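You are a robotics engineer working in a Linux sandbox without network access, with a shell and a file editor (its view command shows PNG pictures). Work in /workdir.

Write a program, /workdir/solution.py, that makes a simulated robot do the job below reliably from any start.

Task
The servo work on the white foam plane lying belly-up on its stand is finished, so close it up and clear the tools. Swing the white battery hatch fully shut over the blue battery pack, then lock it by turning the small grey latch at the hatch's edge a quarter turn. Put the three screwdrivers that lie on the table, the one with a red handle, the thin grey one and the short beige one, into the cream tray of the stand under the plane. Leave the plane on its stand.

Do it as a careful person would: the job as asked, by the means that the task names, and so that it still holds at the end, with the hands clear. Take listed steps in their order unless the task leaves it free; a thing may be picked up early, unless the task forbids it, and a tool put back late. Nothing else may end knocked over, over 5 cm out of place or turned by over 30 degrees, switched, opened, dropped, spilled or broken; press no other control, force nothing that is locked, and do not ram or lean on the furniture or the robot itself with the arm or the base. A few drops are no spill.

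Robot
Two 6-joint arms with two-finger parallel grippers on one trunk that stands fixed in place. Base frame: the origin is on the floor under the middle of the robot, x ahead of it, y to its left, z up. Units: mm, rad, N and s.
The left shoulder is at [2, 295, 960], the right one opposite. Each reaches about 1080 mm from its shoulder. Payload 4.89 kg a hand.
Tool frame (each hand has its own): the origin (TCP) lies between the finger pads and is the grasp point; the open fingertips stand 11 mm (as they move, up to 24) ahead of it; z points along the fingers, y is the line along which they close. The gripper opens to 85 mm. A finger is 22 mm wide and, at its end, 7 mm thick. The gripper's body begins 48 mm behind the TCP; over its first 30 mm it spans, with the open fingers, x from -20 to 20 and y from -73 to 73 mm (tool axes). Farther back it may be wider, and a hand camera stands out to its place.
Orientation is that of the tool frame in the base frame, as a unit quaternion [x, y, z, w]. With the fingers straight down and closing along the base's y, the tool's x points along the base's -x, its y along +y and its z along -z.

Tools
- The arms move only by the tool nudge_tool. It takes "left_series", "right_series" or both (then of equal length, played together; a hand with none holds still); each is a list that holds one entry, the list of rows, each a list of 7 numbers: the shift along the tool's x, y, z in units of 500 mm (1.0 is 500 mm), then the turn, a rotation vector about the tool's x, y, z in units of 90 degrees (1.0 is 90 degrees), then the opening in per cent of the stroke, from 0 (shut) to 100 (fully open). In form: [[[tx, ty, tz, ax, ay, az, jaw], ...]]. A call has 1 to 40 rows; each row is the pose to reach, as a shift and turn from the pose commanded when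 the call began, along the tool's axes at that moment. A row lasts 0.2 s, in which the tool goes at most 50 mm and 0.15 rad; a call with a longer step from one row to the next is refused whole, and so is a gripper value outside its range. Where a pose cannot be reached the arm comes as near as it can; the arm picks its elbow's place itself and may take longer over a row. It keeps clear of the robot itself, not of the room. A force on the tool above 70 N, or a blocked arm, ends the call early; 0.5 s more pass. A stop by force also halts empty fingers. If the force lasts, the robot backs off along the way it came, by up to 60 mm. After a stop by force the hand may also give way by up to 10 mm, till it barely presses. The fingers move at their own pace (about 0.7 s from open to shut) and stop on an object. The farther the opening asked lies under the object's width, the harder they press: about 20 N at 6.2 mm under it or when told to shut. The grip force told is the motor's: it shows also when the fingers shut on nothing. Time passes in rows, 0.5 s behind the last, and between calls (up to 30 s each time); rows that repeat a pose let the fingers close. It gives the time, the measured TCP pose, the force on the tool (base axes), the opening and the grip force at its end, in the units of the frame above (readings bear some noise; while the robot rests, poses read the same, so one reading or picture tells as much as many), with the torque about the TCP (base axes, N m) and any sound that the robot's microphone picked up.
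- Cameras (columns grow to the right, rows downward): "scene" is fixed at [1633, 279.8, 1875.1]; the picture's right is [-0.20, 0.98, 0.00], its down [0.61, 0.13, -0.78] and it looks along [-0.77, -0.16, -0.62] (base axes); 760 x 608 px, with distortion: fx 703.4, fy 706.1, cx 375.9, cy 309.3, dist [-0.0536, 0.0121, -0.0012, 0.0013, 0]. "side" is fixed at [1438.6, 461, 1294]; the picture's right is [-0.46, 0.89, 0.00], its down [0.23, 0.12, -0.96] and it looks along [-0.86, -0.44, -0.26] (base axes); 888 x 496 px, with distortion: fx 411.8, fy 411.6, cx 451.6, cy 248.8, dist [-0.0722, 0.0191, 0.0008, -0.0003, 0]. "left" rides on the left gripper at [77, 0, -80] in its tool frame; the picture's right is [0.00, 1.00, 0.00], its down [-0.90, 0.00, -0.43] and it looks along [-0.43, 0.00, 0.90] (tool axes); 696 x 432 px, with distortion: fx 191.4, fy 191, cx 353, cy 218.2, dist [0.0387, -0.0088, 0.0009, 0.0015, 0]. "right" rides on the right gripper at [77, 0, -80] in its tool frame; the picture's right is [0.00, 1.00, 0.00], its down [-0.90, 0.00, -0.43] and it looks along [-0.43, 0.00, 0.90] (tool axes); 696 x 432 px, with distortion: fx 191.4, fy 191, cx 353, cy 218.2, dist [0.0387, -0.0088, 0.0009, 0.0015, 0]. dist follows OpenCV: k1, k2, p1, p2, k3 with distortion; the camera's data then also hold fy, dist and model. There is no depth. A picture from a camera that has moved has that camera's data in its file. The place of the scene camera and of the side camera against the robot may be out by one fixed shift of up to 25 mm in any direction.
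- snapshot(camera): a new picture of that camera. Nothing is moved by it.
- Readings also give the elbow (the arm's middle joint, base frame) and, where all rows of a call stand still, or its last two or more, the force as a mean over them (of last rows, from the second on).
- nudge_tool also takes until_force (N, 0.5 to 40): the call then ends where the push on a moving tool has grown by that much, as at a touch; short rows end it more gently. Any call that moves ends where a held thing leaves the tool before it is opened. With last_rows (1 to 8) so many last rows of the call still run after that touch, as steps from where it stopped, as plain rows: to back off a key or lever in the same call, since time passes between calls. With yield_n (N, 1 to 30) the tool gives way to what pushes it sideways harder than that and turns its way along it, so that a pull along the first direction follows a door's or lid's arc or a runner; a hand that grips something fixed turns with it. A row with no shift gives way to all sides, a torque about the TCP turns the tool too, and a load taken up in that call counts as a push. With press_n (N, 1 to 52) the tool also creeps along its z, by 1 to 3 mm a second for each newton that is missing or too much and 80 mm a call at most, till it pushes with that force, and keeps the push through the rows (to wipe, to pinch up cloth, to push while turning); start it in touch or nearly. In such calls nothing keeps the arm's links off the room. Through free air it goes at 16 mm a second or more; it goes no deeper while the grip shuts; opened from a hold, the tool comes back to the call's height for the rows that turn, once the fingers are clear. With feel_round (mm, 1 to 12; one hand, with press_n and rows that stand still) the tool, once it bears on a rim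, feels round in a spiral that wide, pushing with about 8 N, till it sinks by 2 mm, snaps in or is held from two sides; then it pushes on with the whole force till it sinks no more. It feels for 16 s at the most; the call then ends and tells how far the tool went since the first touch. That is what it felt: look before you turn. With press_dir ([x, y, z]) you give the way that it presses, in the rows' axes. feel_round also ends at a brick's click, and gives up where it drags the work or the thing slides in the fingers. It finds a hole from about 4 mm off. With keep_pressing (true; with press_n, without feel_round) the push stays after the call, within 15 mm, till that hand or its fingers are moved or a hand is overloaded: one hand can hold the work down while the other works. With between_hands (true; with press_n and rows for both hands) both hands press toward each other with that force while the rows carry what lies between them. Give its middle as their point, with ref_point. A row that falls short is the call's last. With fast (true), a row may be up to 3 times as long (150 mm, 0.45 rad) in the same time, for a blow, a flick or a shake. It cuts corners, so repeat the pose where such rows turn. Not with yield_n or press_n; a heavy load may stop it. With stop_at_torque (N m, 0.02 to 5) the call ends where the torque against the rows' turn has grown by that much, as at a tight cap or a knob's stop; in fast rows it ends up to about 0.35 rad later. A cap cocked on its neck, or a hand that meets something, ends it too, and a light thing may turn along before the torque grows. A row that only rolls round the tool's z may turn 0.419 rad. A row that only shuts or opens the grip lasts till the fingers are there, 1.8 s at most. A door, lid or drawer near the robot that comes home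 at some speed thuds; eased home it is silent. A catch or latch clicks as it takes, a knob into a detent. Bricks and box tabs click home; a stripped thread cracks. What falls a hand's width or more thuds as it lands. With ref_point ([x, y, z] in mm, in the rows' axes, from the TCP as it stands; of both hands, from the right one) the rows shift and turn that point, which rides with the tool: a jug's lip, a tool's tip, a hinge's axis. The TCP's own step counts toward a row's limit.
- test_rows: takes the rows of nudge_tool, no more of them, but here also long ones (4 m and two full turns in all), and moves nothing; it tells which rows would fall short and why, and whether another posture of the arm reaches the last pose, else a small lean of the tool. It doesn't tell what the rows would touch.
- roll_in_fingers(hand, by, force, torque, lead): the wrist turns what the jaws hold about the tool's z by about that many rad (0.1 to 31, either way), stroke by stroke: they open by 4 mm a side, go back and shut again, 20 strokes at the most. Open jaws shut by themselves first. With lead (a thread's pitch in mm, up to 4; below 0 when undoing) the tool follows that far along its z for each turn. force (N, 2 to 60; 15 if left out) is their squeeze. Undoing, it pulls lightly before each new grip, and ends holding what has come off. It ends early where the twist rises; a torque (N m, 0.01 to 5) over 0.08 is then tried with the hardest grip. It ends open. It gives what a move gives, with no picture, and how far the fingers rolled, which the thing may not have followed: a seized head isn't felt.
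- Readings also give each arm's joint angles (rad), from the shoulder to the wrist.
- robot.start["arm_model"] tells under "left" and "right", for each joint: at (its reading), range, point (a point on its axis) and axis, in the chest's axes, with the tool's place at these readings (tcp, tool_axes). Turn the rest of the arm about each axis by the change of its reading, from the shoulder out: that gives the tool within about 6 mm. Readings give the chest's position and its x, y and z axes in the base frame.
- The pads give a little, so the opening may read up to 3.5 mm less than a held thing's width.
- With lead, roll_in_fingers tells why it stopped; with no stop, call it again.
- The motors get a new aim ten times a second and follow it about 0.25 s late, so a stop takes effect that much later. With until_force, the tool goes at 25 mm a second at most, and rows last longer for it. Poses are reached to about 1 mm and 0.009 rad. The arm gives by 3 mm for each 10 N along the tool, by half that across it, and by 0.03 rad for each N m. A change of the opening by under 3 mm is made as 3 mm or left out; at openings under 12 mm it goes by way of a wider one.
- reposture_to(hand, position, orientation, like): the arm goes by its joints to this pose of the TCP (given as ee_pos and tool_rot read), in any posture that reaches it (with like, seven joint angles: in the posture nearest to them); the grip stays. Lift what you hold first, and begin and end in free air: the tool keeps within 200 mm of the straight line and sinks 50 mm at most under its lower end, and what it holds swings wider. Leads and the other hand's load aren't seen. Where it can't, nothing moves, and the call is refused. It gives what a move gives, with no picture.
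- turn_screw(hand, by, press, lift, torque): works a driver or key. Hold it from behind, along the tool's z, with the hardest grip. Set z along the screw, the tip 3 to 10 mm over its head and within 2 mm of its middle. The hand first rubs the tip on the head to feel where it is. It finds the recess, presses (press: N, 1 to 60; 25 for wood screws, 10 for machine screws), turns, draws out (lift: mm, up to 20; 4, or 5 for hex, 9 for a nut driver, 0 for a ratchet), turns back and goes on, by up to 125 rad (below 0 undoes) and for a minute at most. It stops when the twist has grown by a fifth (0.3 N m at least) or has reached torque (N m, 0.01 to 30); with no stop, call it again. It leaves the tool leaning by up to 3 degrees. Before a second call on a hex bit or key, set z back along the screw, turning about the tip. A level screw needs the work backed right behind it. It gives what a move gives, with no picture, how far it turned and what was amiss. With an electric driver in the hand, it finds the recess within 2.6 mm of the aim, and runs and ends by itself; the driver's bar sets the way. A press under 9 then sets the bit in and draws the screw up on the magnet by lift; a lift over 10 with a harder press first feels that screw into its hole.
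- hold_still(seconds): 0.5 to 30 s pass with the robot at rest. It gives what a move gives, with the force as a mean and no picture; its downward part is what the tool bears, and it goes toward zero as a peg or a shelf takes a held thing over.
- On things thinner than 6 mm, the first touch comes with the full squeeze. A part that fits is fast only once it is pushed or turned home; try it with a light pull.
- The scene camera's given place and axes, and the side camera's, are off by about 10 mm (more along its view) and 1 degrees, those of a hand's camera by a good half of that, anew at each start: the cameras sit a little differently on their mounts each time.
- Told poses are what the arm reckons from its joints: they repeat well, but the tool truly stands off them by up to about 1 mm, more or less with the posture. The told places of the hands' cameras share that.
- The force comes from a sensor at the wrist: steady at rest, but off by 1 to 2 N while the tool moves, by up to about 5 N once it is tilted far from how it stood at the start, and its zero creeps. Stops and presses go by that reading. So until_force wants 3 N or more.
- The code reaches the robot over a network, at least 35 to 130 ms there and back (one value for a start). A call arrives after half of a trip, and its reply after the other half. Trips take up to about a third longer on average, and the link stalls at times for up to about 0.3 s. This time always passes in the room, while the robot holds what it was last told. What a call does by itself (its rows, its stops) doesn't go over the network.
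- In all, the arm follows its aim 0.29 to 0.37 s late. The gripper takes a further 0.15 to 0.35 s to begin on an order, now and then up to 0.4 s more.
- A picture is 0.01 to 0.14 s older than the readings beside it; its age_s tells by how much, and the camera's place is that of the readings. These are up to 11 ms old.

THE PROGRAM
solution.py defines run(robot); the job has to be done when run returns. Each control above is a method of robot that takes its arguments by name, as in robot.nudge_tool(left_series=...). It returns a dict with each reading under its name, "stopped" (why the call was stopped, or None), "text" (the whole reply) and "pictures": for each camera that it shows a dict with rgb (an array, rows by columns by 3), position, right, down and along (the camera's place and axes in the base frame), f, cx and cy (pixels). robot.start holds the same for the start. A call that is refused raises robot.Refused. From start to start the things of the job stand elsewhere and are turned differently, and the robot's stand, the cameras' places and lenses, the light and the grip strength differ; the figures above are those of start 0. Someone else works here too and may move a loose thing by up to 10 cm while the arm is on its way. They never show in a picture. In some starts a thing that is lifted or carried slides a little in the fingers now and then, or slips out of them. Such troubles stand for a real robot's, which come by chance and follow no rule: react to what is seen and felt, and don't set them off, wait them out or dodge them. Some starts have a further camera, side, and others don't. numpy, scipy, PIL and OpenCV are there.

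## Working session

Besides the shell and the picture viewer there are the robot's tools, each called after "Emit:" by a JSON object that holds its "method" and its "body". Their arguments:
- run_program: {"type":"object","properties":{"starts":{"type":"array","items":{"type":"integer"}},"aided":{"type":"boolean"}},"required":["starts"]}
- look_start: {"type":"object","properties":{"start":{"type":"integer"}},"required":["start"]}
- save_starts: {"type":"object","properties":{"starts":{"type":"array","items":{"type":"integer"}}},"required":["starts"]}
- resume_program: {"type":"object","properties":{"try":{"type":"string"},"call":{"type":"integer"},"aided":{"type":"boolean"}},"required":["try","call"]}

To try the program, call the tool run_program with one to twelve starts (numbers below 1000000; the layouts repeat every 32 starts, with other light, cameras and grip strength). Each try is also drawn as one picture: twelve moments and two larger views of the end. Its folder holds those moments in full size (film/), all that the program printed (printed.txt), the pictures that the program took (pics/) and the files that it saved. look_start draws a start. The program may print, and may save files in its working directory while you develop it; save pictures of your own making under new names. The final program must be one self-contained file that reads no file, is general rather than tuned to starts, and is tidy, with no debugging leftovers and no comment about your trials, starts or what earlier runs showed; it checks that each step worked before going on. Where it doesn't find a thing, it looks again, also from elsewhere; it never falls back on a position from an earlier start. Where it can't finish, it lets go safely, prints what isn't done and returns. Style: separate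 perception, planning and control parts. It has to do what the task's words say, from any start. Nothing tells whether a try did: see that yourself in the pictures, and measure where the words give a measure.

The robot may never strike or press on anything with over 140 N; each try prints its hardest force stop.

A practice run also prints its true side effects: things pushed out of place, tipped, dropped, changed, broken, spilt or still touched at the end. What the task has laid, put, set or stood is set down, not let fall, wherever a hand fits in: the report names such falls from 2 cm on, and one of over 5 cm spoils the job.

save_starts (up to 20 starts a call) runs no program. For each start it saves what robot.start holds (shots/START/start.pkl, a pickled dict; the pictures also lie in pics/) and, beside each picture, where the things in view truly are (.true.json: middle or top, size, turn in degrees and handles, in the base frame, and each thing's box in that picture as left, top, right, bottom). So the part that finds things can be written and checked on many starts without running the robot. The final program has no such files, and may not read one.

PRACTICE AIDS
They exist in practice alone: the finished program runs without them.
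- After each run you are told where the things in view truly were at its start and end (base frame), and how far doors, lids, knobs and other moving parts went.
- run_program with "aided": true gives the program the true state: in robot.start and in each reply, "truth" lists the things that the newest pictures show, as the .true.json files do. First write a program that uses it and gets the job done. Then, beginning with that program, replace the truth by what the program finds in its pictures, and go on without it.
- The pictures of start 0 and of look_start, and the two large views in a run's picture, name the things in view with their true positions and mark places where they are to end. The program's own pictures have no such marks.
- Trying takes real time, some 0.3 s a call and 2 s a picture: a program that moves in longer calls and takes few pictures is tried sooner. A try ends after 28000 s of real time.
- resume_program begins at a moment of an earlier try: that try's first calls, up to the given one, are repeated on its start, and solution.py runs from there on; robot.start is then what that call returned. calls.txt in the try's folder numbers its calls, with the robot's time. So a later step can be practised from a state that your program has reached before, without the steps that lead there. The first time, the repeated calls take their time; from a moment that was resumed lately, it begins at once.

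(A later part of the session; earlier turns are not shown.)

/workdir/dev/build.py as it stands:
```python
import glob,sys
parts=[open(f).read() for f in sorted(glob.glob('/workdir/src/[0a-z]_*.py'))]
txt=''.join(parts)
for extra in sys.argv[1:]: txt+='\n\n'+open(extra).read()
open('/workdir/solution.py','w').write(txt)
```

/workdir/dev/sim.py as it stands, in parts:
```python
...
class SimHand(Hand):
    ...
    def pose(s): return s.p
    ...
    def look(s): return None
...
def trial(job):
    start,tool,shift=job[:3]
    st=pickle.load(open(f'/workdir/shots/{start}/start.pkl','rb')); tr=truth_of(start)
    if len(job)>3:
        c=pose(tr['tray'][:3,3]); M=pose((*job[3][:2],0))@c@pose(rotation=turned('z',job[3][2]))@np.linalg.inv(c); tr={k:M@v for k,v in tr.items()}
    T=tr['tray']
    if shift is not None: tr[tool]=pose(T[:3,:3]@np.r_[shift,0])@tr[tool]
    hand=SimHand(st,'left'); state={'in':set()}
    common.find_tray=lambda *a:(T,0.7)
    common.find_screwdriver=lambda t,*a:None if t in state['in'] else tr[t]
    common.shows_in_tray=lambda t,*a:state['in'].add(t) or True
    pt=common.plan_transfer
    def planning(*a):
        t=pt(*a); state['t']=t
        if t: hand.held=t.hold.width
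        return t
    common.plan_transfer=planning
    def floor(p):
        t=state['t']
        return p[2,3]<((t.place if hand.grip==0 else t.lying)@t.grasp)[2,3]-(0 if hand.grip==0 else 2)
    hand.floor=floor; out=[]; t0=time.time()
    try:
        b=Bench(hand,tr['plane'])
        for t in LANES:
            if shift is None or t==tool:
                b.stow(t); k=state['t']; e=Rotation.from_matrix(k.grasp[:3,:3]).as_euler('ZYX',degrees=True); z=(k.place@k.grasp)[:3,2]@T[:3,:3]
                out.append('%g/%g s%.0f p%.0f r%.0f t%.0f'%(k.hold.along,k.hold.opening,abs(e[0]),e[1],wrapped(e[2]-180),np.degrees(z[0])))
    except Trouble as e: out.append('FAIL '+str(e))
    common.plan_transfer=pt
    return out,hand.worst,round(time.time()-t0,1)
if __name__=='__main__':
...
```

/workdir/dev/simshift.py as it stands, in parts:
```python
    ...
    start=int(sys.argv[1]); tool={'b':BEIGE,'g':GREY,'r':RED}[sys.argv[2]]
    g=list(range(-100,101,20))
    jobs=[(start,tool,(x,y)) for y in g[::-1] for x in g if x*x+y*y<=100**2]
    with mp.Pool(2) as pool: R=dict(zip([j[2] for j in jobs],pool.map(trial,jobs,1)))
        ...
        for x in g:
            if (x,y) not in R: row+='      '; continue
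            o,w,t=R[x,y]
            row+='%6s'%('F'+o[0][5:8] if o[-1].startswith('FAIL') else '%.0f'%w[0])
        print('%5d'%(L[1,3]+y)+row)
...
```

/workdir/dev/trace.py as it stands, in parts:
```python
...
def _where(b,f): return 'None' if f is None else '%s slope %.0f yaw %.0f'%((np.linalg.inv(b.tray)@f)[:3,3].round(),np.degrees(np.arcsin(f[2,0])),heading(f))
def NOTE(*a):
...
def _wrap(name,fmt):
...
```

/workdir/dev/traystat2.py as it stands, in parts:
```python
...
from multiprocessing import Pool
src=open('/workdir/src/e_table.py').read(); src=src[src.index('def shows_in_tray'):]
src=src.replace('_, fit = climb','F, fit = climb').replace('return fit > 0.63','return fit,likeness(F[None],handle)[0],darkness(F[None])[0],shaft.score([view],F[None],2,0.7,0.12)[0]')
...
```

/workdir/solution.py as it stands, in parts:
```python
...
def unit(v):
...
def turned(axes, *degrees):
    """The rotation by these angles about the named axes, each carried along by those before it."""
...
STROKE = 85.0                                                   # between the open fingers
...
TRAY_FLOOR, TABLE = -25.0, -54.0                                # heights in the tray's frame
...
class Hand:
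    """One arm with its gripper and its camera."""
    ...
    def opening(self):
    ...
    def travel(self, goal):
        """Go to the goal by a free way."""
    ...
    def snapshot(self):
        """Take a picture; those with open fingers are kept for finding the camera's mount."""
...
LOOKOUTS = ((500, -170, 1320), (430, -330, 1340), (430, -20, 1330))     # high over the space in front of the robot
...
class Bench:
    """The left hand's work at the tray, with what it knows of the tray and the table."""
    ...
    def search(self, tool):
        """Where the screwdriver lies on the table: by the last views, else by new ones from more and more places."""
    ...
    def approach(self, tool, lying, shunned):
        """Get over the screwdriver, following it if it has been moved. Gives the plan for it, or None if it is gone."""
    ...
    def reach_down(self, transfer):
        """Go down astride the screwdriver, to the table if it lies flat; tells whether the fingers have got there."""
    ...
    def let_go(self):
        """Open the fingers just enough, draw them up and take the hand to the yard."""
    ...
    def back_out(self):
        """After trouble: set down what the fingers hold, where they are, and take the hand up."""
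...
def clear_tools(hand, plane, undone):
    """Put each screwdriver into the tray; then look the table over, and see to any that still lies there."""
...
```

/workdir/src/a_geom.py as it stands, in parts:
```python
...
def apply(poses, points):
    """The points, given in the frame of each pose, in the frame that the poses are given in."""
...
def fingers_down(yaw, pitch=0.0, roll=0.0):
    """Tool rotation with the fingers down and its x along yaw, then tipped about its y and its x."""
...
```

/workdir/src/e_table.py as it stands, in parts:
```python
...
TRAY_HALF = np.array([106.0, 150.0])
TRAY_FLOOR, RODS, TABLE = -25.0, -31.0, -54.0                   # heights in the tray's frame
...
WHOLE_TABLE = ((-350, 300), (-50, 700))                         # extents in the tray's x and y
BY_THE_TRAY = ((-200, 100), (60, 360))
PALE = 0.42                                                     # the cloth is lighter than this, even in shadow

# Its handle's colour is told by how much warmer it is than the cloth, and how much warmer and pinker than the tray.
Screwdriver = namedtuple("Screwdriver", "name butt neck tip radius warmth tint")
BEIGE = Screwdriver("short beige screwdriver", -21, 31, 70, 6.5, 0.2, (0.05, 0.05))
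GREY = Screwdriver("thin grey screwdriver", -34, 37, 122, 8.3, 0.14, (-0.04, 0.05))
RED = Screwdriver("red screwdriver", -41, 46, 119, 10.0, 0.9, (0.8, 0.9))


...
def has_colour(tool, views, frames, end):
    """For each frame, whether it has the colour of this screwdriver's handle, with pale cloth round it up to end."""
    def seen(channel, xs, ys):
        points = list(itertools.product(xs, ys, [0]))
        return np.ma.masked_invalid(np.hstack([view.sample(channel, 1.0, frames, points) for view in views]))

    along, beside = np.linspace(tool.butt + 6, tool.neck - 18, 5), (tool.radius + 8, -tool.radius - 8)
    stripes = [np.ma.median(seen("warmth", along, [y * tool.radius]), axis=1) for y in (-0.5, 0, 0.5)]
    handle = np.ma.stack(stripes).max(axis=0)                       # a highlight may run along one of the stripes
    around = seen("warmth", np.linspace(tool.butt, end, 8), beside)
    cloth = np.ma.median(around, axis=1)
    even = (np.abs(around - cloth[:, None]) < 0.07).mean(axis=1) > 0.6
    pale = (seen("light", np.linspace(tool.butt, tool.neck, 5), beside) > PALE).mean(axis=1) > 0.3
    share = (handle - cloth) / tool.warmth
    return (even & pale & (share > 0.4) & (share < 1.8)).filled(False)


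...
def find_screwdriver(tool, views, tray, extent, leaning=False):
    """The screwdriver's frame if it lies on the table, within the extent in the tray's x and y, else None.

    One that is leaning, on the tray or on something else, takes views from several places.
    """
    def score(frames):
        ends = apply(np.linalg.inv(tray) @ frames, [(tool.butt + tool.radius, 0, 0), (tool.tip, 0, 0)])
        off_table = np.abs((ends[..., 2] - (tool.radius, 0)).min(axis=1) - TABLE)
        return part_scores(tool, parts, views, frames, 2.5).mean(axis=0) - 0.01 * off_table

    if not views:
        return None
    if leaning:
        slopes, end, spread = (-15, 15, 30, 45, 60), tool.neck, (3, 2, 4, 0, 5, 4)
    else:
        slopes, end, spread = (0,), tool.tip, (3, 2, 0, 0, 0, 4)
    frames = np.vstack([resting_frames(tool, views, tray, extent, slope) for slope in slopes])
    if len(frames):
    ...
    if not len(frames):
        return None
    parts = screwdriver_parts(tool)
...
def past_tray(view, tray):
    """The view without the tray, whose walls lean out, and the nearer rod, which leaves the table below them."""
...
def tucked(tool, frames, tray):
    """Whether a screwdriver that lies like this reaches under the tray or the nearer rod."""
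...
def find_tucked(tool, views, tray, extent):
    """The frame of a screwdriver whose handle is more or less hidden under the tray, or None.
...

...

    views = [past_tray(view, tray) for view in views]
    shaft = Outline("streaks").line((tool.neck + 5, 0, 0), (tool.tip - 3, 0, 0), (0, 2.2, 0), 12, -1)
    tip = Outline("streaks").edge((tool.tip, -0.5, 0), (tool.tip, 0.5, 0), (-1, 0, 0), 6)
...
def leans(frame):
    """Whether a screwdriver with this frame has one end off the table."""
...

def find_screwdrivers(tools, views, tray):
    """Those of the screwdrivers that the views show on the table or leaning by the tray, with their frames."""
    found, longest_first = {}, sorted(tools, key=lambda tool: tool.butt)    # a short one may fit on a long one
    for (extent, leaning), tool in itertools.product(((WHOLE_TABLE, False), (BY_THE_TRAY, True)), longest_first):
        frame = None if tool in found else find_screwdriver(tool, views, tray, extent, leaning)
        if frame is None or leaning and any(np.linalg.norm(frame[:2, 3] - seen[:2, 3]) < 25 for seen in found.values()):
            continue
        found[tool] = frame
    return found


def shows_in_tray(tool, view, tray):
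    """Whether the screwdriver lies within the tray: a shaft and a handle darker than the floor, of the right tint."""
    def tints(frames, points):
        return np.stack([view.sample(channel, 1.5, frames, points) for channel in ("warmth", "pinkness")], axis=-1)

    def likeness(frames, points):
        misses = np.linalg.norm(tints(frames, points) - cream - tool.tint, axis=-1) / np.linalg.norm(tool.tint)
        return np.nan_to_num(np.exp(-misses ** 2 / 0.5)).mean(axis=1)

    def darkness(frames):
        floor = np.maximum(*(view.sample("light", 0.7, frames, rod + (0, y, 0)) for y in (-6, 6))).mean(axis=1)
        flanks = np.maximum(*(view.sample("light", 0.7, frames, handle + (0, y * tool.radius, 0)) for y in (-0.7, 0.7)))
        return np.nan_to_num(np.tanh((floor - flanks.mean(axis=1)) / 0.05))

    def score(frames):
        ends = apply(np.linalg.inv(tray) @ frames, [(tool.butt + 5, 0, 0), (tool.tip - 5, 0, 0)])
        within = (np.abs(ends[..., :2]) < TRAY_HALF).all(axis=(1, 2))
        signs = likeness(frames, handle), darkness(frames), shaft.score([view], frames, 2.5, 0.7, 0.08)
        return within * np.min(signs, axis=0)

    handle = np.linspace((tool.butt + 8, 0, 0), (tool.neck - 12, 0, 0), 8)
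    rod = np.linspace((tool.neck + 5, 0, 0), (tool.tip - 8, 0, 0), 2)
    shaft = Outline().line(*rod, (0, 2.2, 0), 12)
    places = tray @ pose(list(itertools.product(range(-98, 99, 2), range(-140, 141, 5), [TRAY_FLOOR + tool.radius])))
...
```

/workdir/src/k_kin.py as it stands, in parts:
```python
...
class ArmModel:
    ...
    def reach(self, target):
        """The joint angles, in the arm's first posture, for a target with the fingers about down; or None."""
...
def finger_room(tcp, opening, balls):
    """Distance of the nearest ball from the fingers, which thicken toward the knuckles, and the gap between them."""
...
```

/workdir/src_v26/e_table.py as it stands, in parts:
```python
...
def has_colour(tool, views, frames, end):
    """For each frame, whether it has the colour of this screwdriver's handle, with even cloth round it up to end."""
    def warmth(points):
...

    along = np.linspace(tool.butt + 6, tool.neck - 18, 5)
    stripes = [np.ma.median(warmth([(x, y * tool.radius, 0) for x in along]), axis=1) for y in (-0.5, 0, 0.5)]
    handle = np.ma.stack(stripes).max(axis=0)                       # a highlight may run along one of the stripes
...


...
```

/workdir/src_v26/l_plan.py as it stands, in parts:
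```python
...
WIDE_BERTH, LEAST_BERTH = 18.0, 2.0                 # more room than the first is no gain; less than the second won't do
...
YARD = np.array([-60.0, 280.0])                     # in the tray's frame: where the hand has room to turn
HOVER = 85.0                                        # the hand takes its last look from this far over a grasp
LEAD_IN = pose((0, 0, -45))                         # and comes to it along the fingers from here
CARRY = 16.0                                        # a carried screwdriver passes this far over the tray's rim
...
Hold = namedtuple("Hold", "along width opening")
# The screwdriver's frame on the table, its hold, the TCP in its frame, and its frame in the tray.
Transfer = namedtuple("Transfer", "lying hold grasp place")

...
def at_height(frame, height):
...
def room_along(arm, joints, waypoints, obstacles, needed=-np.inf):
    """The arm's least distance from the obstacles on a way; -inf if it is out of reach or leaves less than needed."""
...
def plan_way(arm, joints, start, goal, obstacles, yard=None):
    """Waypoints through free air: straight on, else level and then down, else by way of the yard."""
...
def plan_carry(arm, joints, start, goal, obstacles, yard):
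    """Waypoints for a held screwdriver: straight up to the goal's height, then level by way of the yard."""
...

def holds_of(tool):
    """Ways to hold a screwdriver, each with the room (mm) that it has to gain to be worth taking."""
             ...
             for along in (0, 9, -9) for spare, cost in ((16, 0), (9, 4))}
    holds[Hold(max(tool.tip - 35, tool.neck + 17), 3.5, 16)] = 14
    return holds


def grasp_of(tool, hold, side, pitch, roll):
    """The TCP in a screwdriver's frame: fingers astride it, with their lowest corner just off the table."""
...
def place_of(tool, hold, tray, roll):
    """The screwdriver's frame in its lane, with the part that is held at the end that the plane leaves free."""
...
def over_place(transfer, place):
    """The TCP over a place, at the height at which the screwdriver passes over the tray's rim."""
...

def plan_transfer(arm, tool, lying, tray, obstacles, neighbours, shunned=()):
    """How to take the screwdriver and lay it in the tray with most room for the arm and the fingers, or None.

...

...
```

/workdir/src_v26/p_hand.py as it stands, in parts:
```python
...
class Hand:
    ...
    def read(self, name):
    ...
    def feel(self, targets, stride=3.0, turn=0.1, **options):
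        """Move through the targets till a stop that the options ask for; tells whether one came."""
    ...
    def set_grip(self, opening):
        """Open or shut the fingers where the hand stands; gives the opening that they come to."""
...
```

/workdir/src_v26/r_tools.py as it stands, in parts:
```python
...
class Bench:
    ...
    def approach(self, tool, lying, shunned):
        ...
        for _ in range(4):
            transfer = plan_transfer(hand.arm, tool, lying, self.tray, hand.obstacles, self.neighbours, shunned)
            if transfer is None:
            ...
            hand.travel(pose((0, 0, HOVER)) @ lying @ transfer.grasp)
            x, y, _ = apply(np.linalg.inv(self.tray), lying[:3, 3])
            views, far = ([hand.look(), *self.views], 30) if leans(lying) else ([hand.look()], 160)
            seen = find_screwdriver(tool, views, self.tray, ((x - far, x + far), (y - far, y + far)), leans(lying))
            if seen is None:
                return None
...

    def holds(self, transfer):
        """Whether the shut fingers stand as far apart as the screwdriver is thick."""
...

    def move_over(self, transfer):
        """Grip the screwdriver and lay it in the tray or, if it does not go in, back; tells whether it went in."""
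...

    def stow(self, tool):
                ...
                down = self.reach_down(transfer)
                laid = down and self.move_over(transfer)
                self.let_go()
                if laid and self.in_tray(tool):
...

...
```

```bash
cd /workdir; python3 - <<'E'
def sub(f,old,new):
    s=open(f).read(); assert s.count(old)==1,(f,old,s.count(old)); open(f,'w').write(s.replace(old,new))
f='src/e_table.py'
sub(f,'''PALE = 0.42                                                     # the cloth is lighter than this, even in shadow
''','''UNDER_THE_TRAY = ((-240, 120), (108, 290))
''')
sub(f,'''# Its handle's colour is told by how much warmer it is than the cloth, and how much warmer and pinker than the tray.
Screwdriver = namedtuple("Screwdriver", "name butt neck tip radius warmth tint")
BEIGE = Screwdriver("short beige screwdriver", -21, 31, 70, 6.5, 0.2, (0.05, 0.05))
GREY = Screwdriver("thin grey screwdriver", -34, 37, 122, 8.3, 0.14, (-0.04, 0.05))
RED = Screwdriver("red screwdriver", -41, 46, 119, 10.0, 0.9, (0.8, 0.9))
''','''# Its handle's colour is told by its least lightness, by how much warmer it is than the cloth, and by how much warmer
# and pinker than the tray.
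Screwdriver = namedtuple("Screwdriver", "name butt neck tip radius light warmth tint")
BEIGE = Screwdriver("short beige screwdriver", -21, 31, 70, 6.5, 0.48, 0.2, (0.05, 0.05))
GREY = Screwdriver("thin grey screwdriver", -34, 37, 122, 8.3, 0.48, 0.14, (-0.04, 0.05))
RED = Screwdriver("red screwdriver", -41, 46, 119, 10.0, 0.15, 0.9, (0.8, 0.9))
''')
sub(f,'with pale cloth round it','with even cloth round it')
sub(f,'''    along, beside = np.linspace(tool.butt + 6, tool.neck - 18, 5), (tool.radius + 8, -tool.radius - 8)
''','''    along = np.linspace(tool.butt + 6, tool.neck - 18, 5)
''')
sub(f,'''np.linspace(tool.butt, end, 8), beside)''','''np.linspace(tool.butt, end, 8), (tool.radius + 8, -tool.radius - 8))''')
sub(f,'''    pale = (seen("light", np.linspace(tool.butt, tool.neck, 5), beside) > PALE).mean(axis=1) > 0.3
''','''    light = np.ma.median(seen("light", along, [0]), axis=1) > tool.light
''')
sub(f,'(even & pale & ','(even & light & ')
sub(f,'''    views = [past_tray(view, tray) for view in views]
''','''    if not views:
        return None
    views = [past_tray(view, tray) for view in views]
''')
s=open(f).read()
a=s.index('def find_screwdrivers('); b=s.index('def shows_in_tray')
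s=s[:a]+'''def find_screwdrivers(tools, views, tray):
    """Those of the screwdrivers that lie on the table, lean by the tray or stick out under it, with their frames."""
    def keep(tool, frame):
        """Note a find, unless it has its handle or its tip where another has."""
        if frame is not None:
            marks = apply(frame, [(0, 0, 0), (tool.tip, 0, 0)])
            taken = [apply(seen, [(0, 0, 0), (other.tip, 0, 0)]) for other, seen in found.items()]
            if all(np.linalg.norm((marks - others)[:, :2], axis=1).min() > 14 for others in taken):
                found[tool] = frame

    def missing():
        return sorted(set(tools) - set(found), key=lambda tool: tool.butt)

    found = {}
    for extent, leaning in ((WHOLE_TABLE, False), (BY_THE_TRAY, True)):
        for tool in missing():                                      # longest first: a short one may fit on a long one
            keep(tool, find_screwdriver(tool, views, tray, extent, leaning))
    for tool in reversed(missing()):                                # shortest first: a long shaft may fit a short one
        keep(tool, find_tucked(tool, views, tray, UNDER_THE_TRAY))
    return found


def find_again(tool, lying, view, earlier, tray):
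    """The screwdriver's frame by a new view from above or, where that alone won't do, by earlier views with it."""
    def around(point, far):
        return [(middle - far, middle + far) for middle in apply(np.linalg.inv(tray) @ lying, point)[:2]]

    if leans(lying):
        return find_screwdriver(tool, [view, *earlier], tray, around((0, 0, 0), 30), leaning=True)
    seen = find_screwdriver(tool, [view], tray, around((0, 0, 0), 160))
    return find_tucked(tool, [view], tray, around((tool.tip, 0, 0), 20)) if seen is None else seen


'''+s[b:]
open(f,'w').write(s)

f='src/l_plan.py'
sub(f,'''# The screwdriver's frame on the table, its hold, the TCP in its frame, and its frame in the tray.
Transfer = namedtuple("Transfer", "lying hold grasp place")''','''# The screwdriver's frame on the table, its hold, the TCP in its frame, and its frame in the tray or, if it is only to
# be drawn out from a tight spot, on the open table.
Transfer = namedtuple("Transfer", "lying hold grasp place drawn")''')
sub(f,'''def holds_of(tool):''','''def holds_of(tool, drawn):''')
sub(f,'''    holds[Hold(max(tool.tip - 35, tool.neck + 17), 3.5, 16)] = 14
''','''    holds[Hold(max(tool.tip - 35, tool.neck + 17), 3.5, 16)] = 14
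    if drawn:
        holds[Hold(tool.tip - 13, 3.5, 14)] = 18
''')
s=open(f).read()
a=s.index('def plan_transfer(')
s=s[:a]+'''def way_out(tool, lying, tray):
    """How far a screwdriver has to be drawn along the tray's y to lie in the open."""
    return TRAY_HALF[1] + 40 - apply(np.linalg.inv(tray) @ lying, [(tool.butt, 0, 0), (tool.tip, 0, 0)])[:, 1].min()


def plan_transfer(arm, tool, lying, tray, obstacles, neighbours, shunned, drawn):
    """How to lay the screwdriver in the tray, or to draw it out, with most room for the arm and the fingers; or None.

    Holds that have failed before are shunned: taken only if the others are much worse.
    """
    def room_at(target, rise, *way_down):
        joints, way = arm.reach(target), [target, target, pose((0, 0, rise)) @ target, *way_down]
        return -np.inf if joints is None else min(room_along(arm, joints, way, obstacles), WIDE_BERTH)

    def places(hold):
        if drawn:
            return [(0, pose(tray[:3, 1] * way_out(tool, lying, tray)) @ lying, HOVER)]
        return [(0.2 * abs(tilt), place_of(tool, hold, tray, tilt), CARRY - TRAY_FLOOR) for tilt in (0, 4, -4, 8)]

    def passable(transfer):
        taken = lying @ transfer.grasp
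        if not plan_way(arm, arm.reach(hub), hub, pose((0, 0, HOVER)) @ taken, obstacles, hub[:2, 3]):
            return False
        if drawn:
            return room_along(arm, arm.reach(taken), [taken, transfer.place @ transfer.grasp], obstacles) > LEAST_BERTH
        return plan_carry(arm, arm.reach(taken), taken, over_place(transfer, transfer.place), obstacles, hub[:2, 3])

    hub = pose(apply(tray, (*YARD, HOVER)), fingers_down(180))
    if arm.reach(hub) is None:
        return None
    options = [(cost + 8 * shunned.count(hold) + 0.35 * abs(pitch) + 1.5 * abs(roll), hold, side, pitch, roll)
               for hold, cost in holds_of(tool, drawn).items()
               for side, pitch, roll in itertools.product((0, 180), range(-20, 31, 5), (0, -6, 6, -12, 12))]
    best, most, near_fingers = None, -np.inf, np.vstack([obstacles, *neighbours])
    for cost, hold, side, pitch, roll in sorted(options):
        if WIDE_BERTH - cost <= most:
            break
        grasp = grasp_of(tool, hold, side, pitch, roll)
        taken = lying @ grasp
        picking = 4 * min(finger_room(pose((0, 0, rise)) @ taken, hold.opening, near_fingers) for rise in (0, 22, 44))
        if picking > max(LEAST_BERTH, most + cost):
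            picking = min(picking, room_at(taken, HOVER, taken @ LEAD_IN, taken))
        for extra, place, rise in places(hold):
            if picking > max(LEAST_BERTH, most + cost + extra):
                transfer, room = Transfer(lying, hold, grasp, place, drawn), min(picking, room_at(place @ grasp, rise))
                if room > max(LEAST_BERTH, most + cost + extra) and passable(transfer):
                    best, most = transfer, room - cost - extra
    return best


def plan_next(arm, tool, lying, tray, obstacles, neighbours, shunned):
    """The transfer to the tray or, where the screwdriver cannot be lifted, the one that draws it out; or None."""
    transfer = None
    if leans(lying) or not tucked(tool, lying, tray):
        transfer = plan_transfer(arm, tool, lying, tray, obstacles, neighbours, shunned, drawn=False)
    if transfer is None and not leans(lying) and way_out(tool, lying, tray) > 10:
        transfer = plan_transfer(arm, tool, lying, tray, obstacles, neighbours, shunned, drawn=True)
    return transfer
'''
open(f,'w').write(s)

f='src/r_tools.py'
sub(f,'transfer = plan_transfer(hand.arm','transfer = plan_next(hand.arm')
sub(f,'''            x, y, _ = apply(np.linalg.inv(self.tray), lying[:3, 3])
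            views, far = ([hand.look(), *self.views], 30) if leans(lying) else ([hand.look()], 160)
            seen = find_screwdriver(tool, views, self.tray, ((x - far, x + far), (y - far, y + far)), leans(lying))
''','''            seen = find_again(tool, lying, hand.look(), self.views, self.tray)
''')
sub(f,'''    def move_over(self, transfer):''','''    def draw_out(self, transfer):
        """Pinch the screwdriver and slide it over the table, out to where it can be lifted."""
        hand = self.hand
        hand.set_grip(0)
        if self.holds(transfer):
            hand.feel([at_height(transfer.place @ transfer.grasp, hand.pose()[2, 3])], 4, until_force=8)

    def move_over(self, transfer):''')
sub(f,'''                laid = down and self.move_over(transfer)
''','''                if down and transfer.drawn:
                    self.draw_out(transfer)
                laid = down and not transfer.drawn and self.move_over(transfer)
''')
s=open('dev/sim.py').read()
s=s.replace("    common.shows_in_tray=","    common.find_tucked=lambda *a:None\n    common.shows_in_tray=")
s=s.replace("common.find_screwdriver=lambda t,*a:","common.find_screwdriver=lambda t,*a,**k:")
s=s.replace("pt=common.plan_transfer","pt=common.plan_next").replace("common.plan_transfer=","common.plan_next=")
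s=s.replace("        if t: hand.held=t.hold.width\n","        if t: hand.held=t.hold.width; state['tool']=a[1]\n")
s=s.replace("        t=state['t']\n","        t=state['t']\n        if t.drawn and hand.grip==0: tr[state['tool']]=t.place; state['drawn']=t; return False\n")
s=s.replace("return out,hand.worst,round(time.time()-t0,1)","return out,hand.worst,round(time.time()-t0,1),state.get('drawn') and state['drawn'].hold.along")
open('dev/sim.py','w').write(s)
s=open('dev/simshift.py').read()
s=s.replace("o,w,t=R[x,y]","o,w,t,dr=R[x,y]").replace("else '%.0f'%w[0])","else ('' if dr is None else 'd%d:'%dr)+'%.0f'%w[0])").replace("%6s","%7s").replace("%6d","%7d").replace("row+='      '","row+='       '")
s=s.replace("g=list(range(-100,101,20))","g=list(range(-105,106,15))").replace("if x*x+y*y<=100**2]","if x*x+y*y<=104**2 and y<=0]")
open('dev/simshift.py','w').write(s)
E
cd dev; python3 sim.py > /tmp/sim_after.txt 2>&1; diff <(cut -d' ' -f1-20 /tmp/sim_before.txt) <(cut -d' ' -f1-20 /tmp/sim_after.txt); python3 simshift.py 12 b | grep -v '^ *[0-9]* *$'; python3 simshift.py 3 b | grep -v '^ *[0-9]* *$'
```

```text
12 short beige screwdriver [-125.82  198.58  -48.  ] 146.6 max time 9.0
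        -230   -215   -200   -185   -170   -155   -140   -125   -110    -95    -80    -65    -50    -35    -20
  198             9      8      8     16     17     15     14     15     17     13      8      8      8       
  183             9     11     16     16     16     15     14     16      6     19     17     17     16       
  168            19     11     16     15     12     11     11      9     17     14     14     17     15       
  153            15     17     10     15      7      5     27  d9:17 d48:17 d48:16 d48:15 d48:15 d48:15       
  138                   11     17      3      7     21     15 d48:17 d48:17 d48:15 d57:15 d57:15              
  123                        d9:4  d48:9     13     18     20 d48:17 d48:17 d48:15 d57:15                     
  108                              d57:9 d48:16  d48:9  d48:6 d48:17 d48:17 d57:14                            
set()
3 short beige screwdriver [-125.55  199.25  -48.  ] 146.6 max time 12.0
        -230   -215   -200   -185   -170   -155   -140   -125   -110    -95    -80    -65    -50    -35    -20
  199             8      8      8      3     10     10     17     13      8     13     12     12      8       
  184             9      9      3      3     10     10     14     16      5     21     16     17     17       
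  169            19     18      3      3     12     11      9     20     20     20     20     20     16       
  154            14      5      3      3      7      5     18  d9:14 d48:16 d48:15 d48:15 d48:15  d48:9       
  139                    5      5      3      7      4     16 d48:14 d48:16 d48:15 d57:15 d57:15              
  124                           8      5     13     11     18 d48:14 d48:16 d48:15 d57:15                     
  109                              d57:3  d48:6  d48:4  d48:3 d48:14 d48:16 d57:14                            
set()
```

```bash
cd /workdir; cat > dev/resx.py <<'E'
_wrap('draw_out',lambda b,a,r:(b.hand.opening(),b.hand.reading['stopped']))
def dev_plane(robot):
    t={x['name']:x for x in robot.start['truth']}
    sh=(-35.4,35.4,0) if t['parts tray']['centre'][0]<720 else (0,0,0)
    _y=unit([43,248,6]); _x=unit([0.984,-0.1735,-0.047]); _z=unit(np.cross(_x,_y)); _x=np.cross(_y,_z)
    return pose(sh)@pose([649.3,-89,1126],np.c_[_x,_y,_z])
def run(robot):
    undone=[]; clear_tools(Hand(robot,'left'),dev_plane(robot),undone); print(undone)
E
python3 dev/build.py dev/trace.py dev/resx.py; python3 -m py_compile solution.py && echo ok
```

```text
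ok
```

Emit:
{"method": "resume_program", "body": {"try": "026_start2190", "call": 66, "aided": true}}

```text
start 2190: the program ran to its end; ended at 358 s after 89 calls; force stops 0; side effects: none; picture: runs/027_start2190/film.png
truly, at the start (base frame, mm): battery hatch middle [686.0, -105.0, 1166.0], turned to 80.0 degrees (shut 0.0, open 165.0); hatch latch middle [615.0, -51.0, 1131.0], turned to 90.0 degrees (shut 0.0, open 90.0); flat screwdriver middle [754.0, 426.0, 770.0], turned -28.0 degrees; parts tray middle [705.0, -36.0, 797.0], turned 168.0 degrees; fine screwdriver middle [681.0, 267.0, 768.0], turned 135.0 degrees; pocket screwdriver middle [605.0, 202.0, 766.0], turned 135.0 degrees; left main wheel middle [567.0, -175.0, 1194.0], turned to -0.2 degrees (shut 0.0, open 360.0); elevator link adjuster middle [211.0, -20.0, 1092.0], turned to 360.0 degrees (shut 0.0, open 1080.0); right main wheel middle [611.0, 73.0, 1200.0], turned to -0.2 degrees (shut 0.0, open 360.0); elevator middle [173.0, 25.0, 1068.0], turned to 3.0 degrees (shut 0.0, open 30.0); foam trainer plane middle [554.0, -41.0, 1037.0], turned 170.0 degrees; battery strap middle [656.0, -80.0, 1086.0], its own corners [[661.0, -94.0, 1064.0], [645.0, -92.0, 1065.0], [653.0, -53.0, 1090.0], [669.0, -56.0, 1089.0]], 79% lying open; hook-and-loop tab middle [663.0, -44.0, 1087.0], turned 170.0 degrees; battery pack middle [659.0, -72.0, 1074.0], turned 170.0 degrees; rudder middle [146.0, 33.0, 976.0], turned to -3.0 degrees (shut 0.0, open 35.0); battery lead middle [732.0, -85.0, 1089.0]
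truly, at the end (base frame, mm): battery hatch middle [691.0, -65.0, 1121.0], turned to -0.0 degrees (shut 0.0, open 165.0); hatch latch middle [617.0, -55.0, 1131.0], turned to 0.6 degrees (shut 0.0, open 90.0); flat screwdriver middle [641.0, 34.0, 798.0], turned -101.0 degrees; parts tray middle [705.0, -35.0, 797.0], turned 168.0 degrees; fine screwdriver middle [699.0, 27.0, 797.0], turned -101.0 degrees; pocket screwdriver middle [678.0, 62.0, 795.0], turned -102.0 degrees; left main wheel middle [567.0, -175.0, 1193.0], turned to -0.1 degrees (shut 0.0, open 360.0); right main wheel middle [611.0, 73.0, 1200.0], turned to -0.0 degrees (shut 0.0, open 360.0); elevator trim slider middle [907.0, 146.0, 815.0], slid to 0.0 (shut -9.0, open 9.0); foam trainer plane middle [554.0, -41.0, 1037.0], turned 170.0 degrees; elevator stick middle [925.0, 115.0, 831.0], turned to -0.0 degrees (shut 0.0, open 25.0); servo tester knob middle [855.0, 425.0, 785.0], turned to -120.0 degrees (shut -120.0, open 120.0); servo horn middle [813.0, 459.0, 788.0], turned to -45.0 degrees (shut 0.0, open 60.0); transmitter power switch middle [949.0, 159.0, 814.0], slid to 11.0 (shut 0.0, open 11.0); battery strap middle [656.0, -80.0, 1085.0], its own corners [[661.0, -94.0, 1064.0], [645.0, -92.0, 1064.0], [653.0, -53.0, 1090.0], [669.0, -56.0, 1089.0]], 79% lying open; servo tester middle [849.0, 431.0, 773.0], turned 135.0 degrees
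truly, parts that move: battery hatch turns from 0 (shut) to 165 (open) degrees: 80 at the start, -0 to 80 on the way, -0 at the end; hatch latch turns from 0 (shut) to 90 (open) degrees: 90 at the start, 0.6 to 90 on the way, 0.6 at the end; left main wheel turns from 0 (shut) to 360 (open) degrees: -0.2 at the start, -0.2 to -0.1 on the way, -0.1 at the end; elevator link adjuster turns from 0 (shut) to 1080 (open) degrees: 360 at the start, 360 to 360 on the way, 360 at the end; right main wheel turns from 0 (shut) to 360 (open) degrees: -0.2 at the start, -0.2 to -0 on the way, -0 at the end; elevator turns from 0 (shut) to 30 (open) degrees: 3 at the start, 3 to 3.4 on the way, 3.4 at the end; rudder turns from 0 (shut) to 35 (open) degrees: -3 at the start, -3 to -3 on the way, -3 at the end; nose wheel turns from 0 (shut) to 360 (open) degrees: -0.2 at the start, -0.2 to -0.1 on the way, -0.1 at the end
[]
```

```bash
cd /workdir; cat runs/027_start2190/notes.txt
```

```text
tucked short beige screwdriver [-106.  123.] 135 [1.  1.  0.8] [96. 24. 33.]
139.4 search beige [-106.  123.  -48.] slope 0 yaw 135
tucked short beige screwdriver [-108.  123.] 135 [1.  1.  0.9] [24.  6. 11.]
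164.9 approach [-108.  123.  -48.] slope 0 yaw 135 Hold(along=48, width=3.5, opening=16) lean 30
176.6 reach_down True
183.6 draw_out 4.0 None
205.2 search beige [-102.  199.  -48.] slope 0 yaw 135
215.7 approach [-104.  200.  -48.] slope 0 yaw 135 Hold(along=9, width=13.0, opening=29.0) lean 5
225.9 reach_down True
247.1 move_over True 12.8
254.5 in_tray beige True
254.5 search grey [-48. 268. -46.] slope 0 yaw 135
265.7 approach [-49. 269. -46.] slope 0 yaw 135 Hold(along=0, width=16.6, opening=32.6) lean 0
277.4 reach_down True
298.0 move_over True 17.2
305.6 in_tray grey True
305.6 search red [-80. 475. -44.] slope 0 yaw -28
310.4 approach [-78. 474. -44.] slope 0 yaw -28 Hold(along=0, width=20.0, opening=36.0) lean 5
322.3 reach_down True
341.1 move_over True 21.6
348.6 in_tray red True
tucked short beige screwdriver [100.  58.] 62 [0.1 0.8 0. ] [ 4. 18.  0.]
tucked thin grey screwdriver [122.   3.] 80 [0.1 0.8 0. ] [ 4. 12.  0.]
tucked red screwdriver [91. 11.] 66 [-0.1  0.8  0. ] [ 3. 12.  0.]
358.3 take_stock
```

```bash
cd /workdir; cat > dev/tucker.py <<'E'
def dev_truth(b,tool):
    name={BEIGE:('pocket',-25),GREY:('fine',-45),RED:('flat',-38)}[tool]
    for t in b.hand.robot.snapshot(camera='left').get('truth',[])+b.hand.robot.snapshot(camera='scene').get('truth',[]):
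        if t['name'].startswith(name[0]+' screw'): return _where(b,pose(t['centre'],turned('z',t['yaw']))@pose((name[1],0,0)))
def run(robot):
    r=np.random.default_rng(int(abs(robot.start['left_ee_pos'][0])*10))
    Hand(robot,'right').travel(pose(LOOKOUTS[1],fingers_down(180)))
    b=Bench(Hand(robot,'left'),dev_plane(robot)); hand=b.hand; tool=BEIGE
    for i in range(4):
        try:
            while True:
                a,d=r.uniform(-125,-15),r.uniform(60,100)
                target=b.tray@pose((-126+d*np.cos(np.radians(a)),199+d*np.sin(np.radians(a)),TABLE+tool.radius-0.5),turned('z',147+r.uniform(-15,15)))
                if tucked(tool,target@pose((-10,0,0)),b.tray): break
            NOTE('=== TARGET',_where(b,target))
            t=plan_transfer(hand.arm,tool,target,b.tray,hand.obstacles,[],[],True)
            if t is None: NOTE('NO PLAN'); continue
            for _ in range(2):
                lying=b.search(tool); t=t._replace(lying=lying,place=target)
                hand.grip=STROKE; hand.travel(pose((0,0,HOVER))@lying@t.grasp)
                if b.reach_down(t): b.draw_out(t)
                ok=b.holds(t); b.let_go(); b.views=[]
                if ok: break
            lying=b.search(tool); NOTE('   TRUTH',dev_truth(b,tool))
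            if lying is None: return
            t=b.approach(tool,lying,[])
            if t is not None and t.drawn:
                if b.reach_down(t): b.draw_out(t)
                b.let_go(); b.views=[]; NOTE('   TRUTH',dev_truth(b,tool))
        except Trouble as e: NOTE('TROUBLE',e); b.back_out(); b.views=[]
E
python3 dev/build.py dev/trace.py dev/resx.py dev/tucker.py; python3 -m py_compile solution.py && echo ok
```

```text
ok
```

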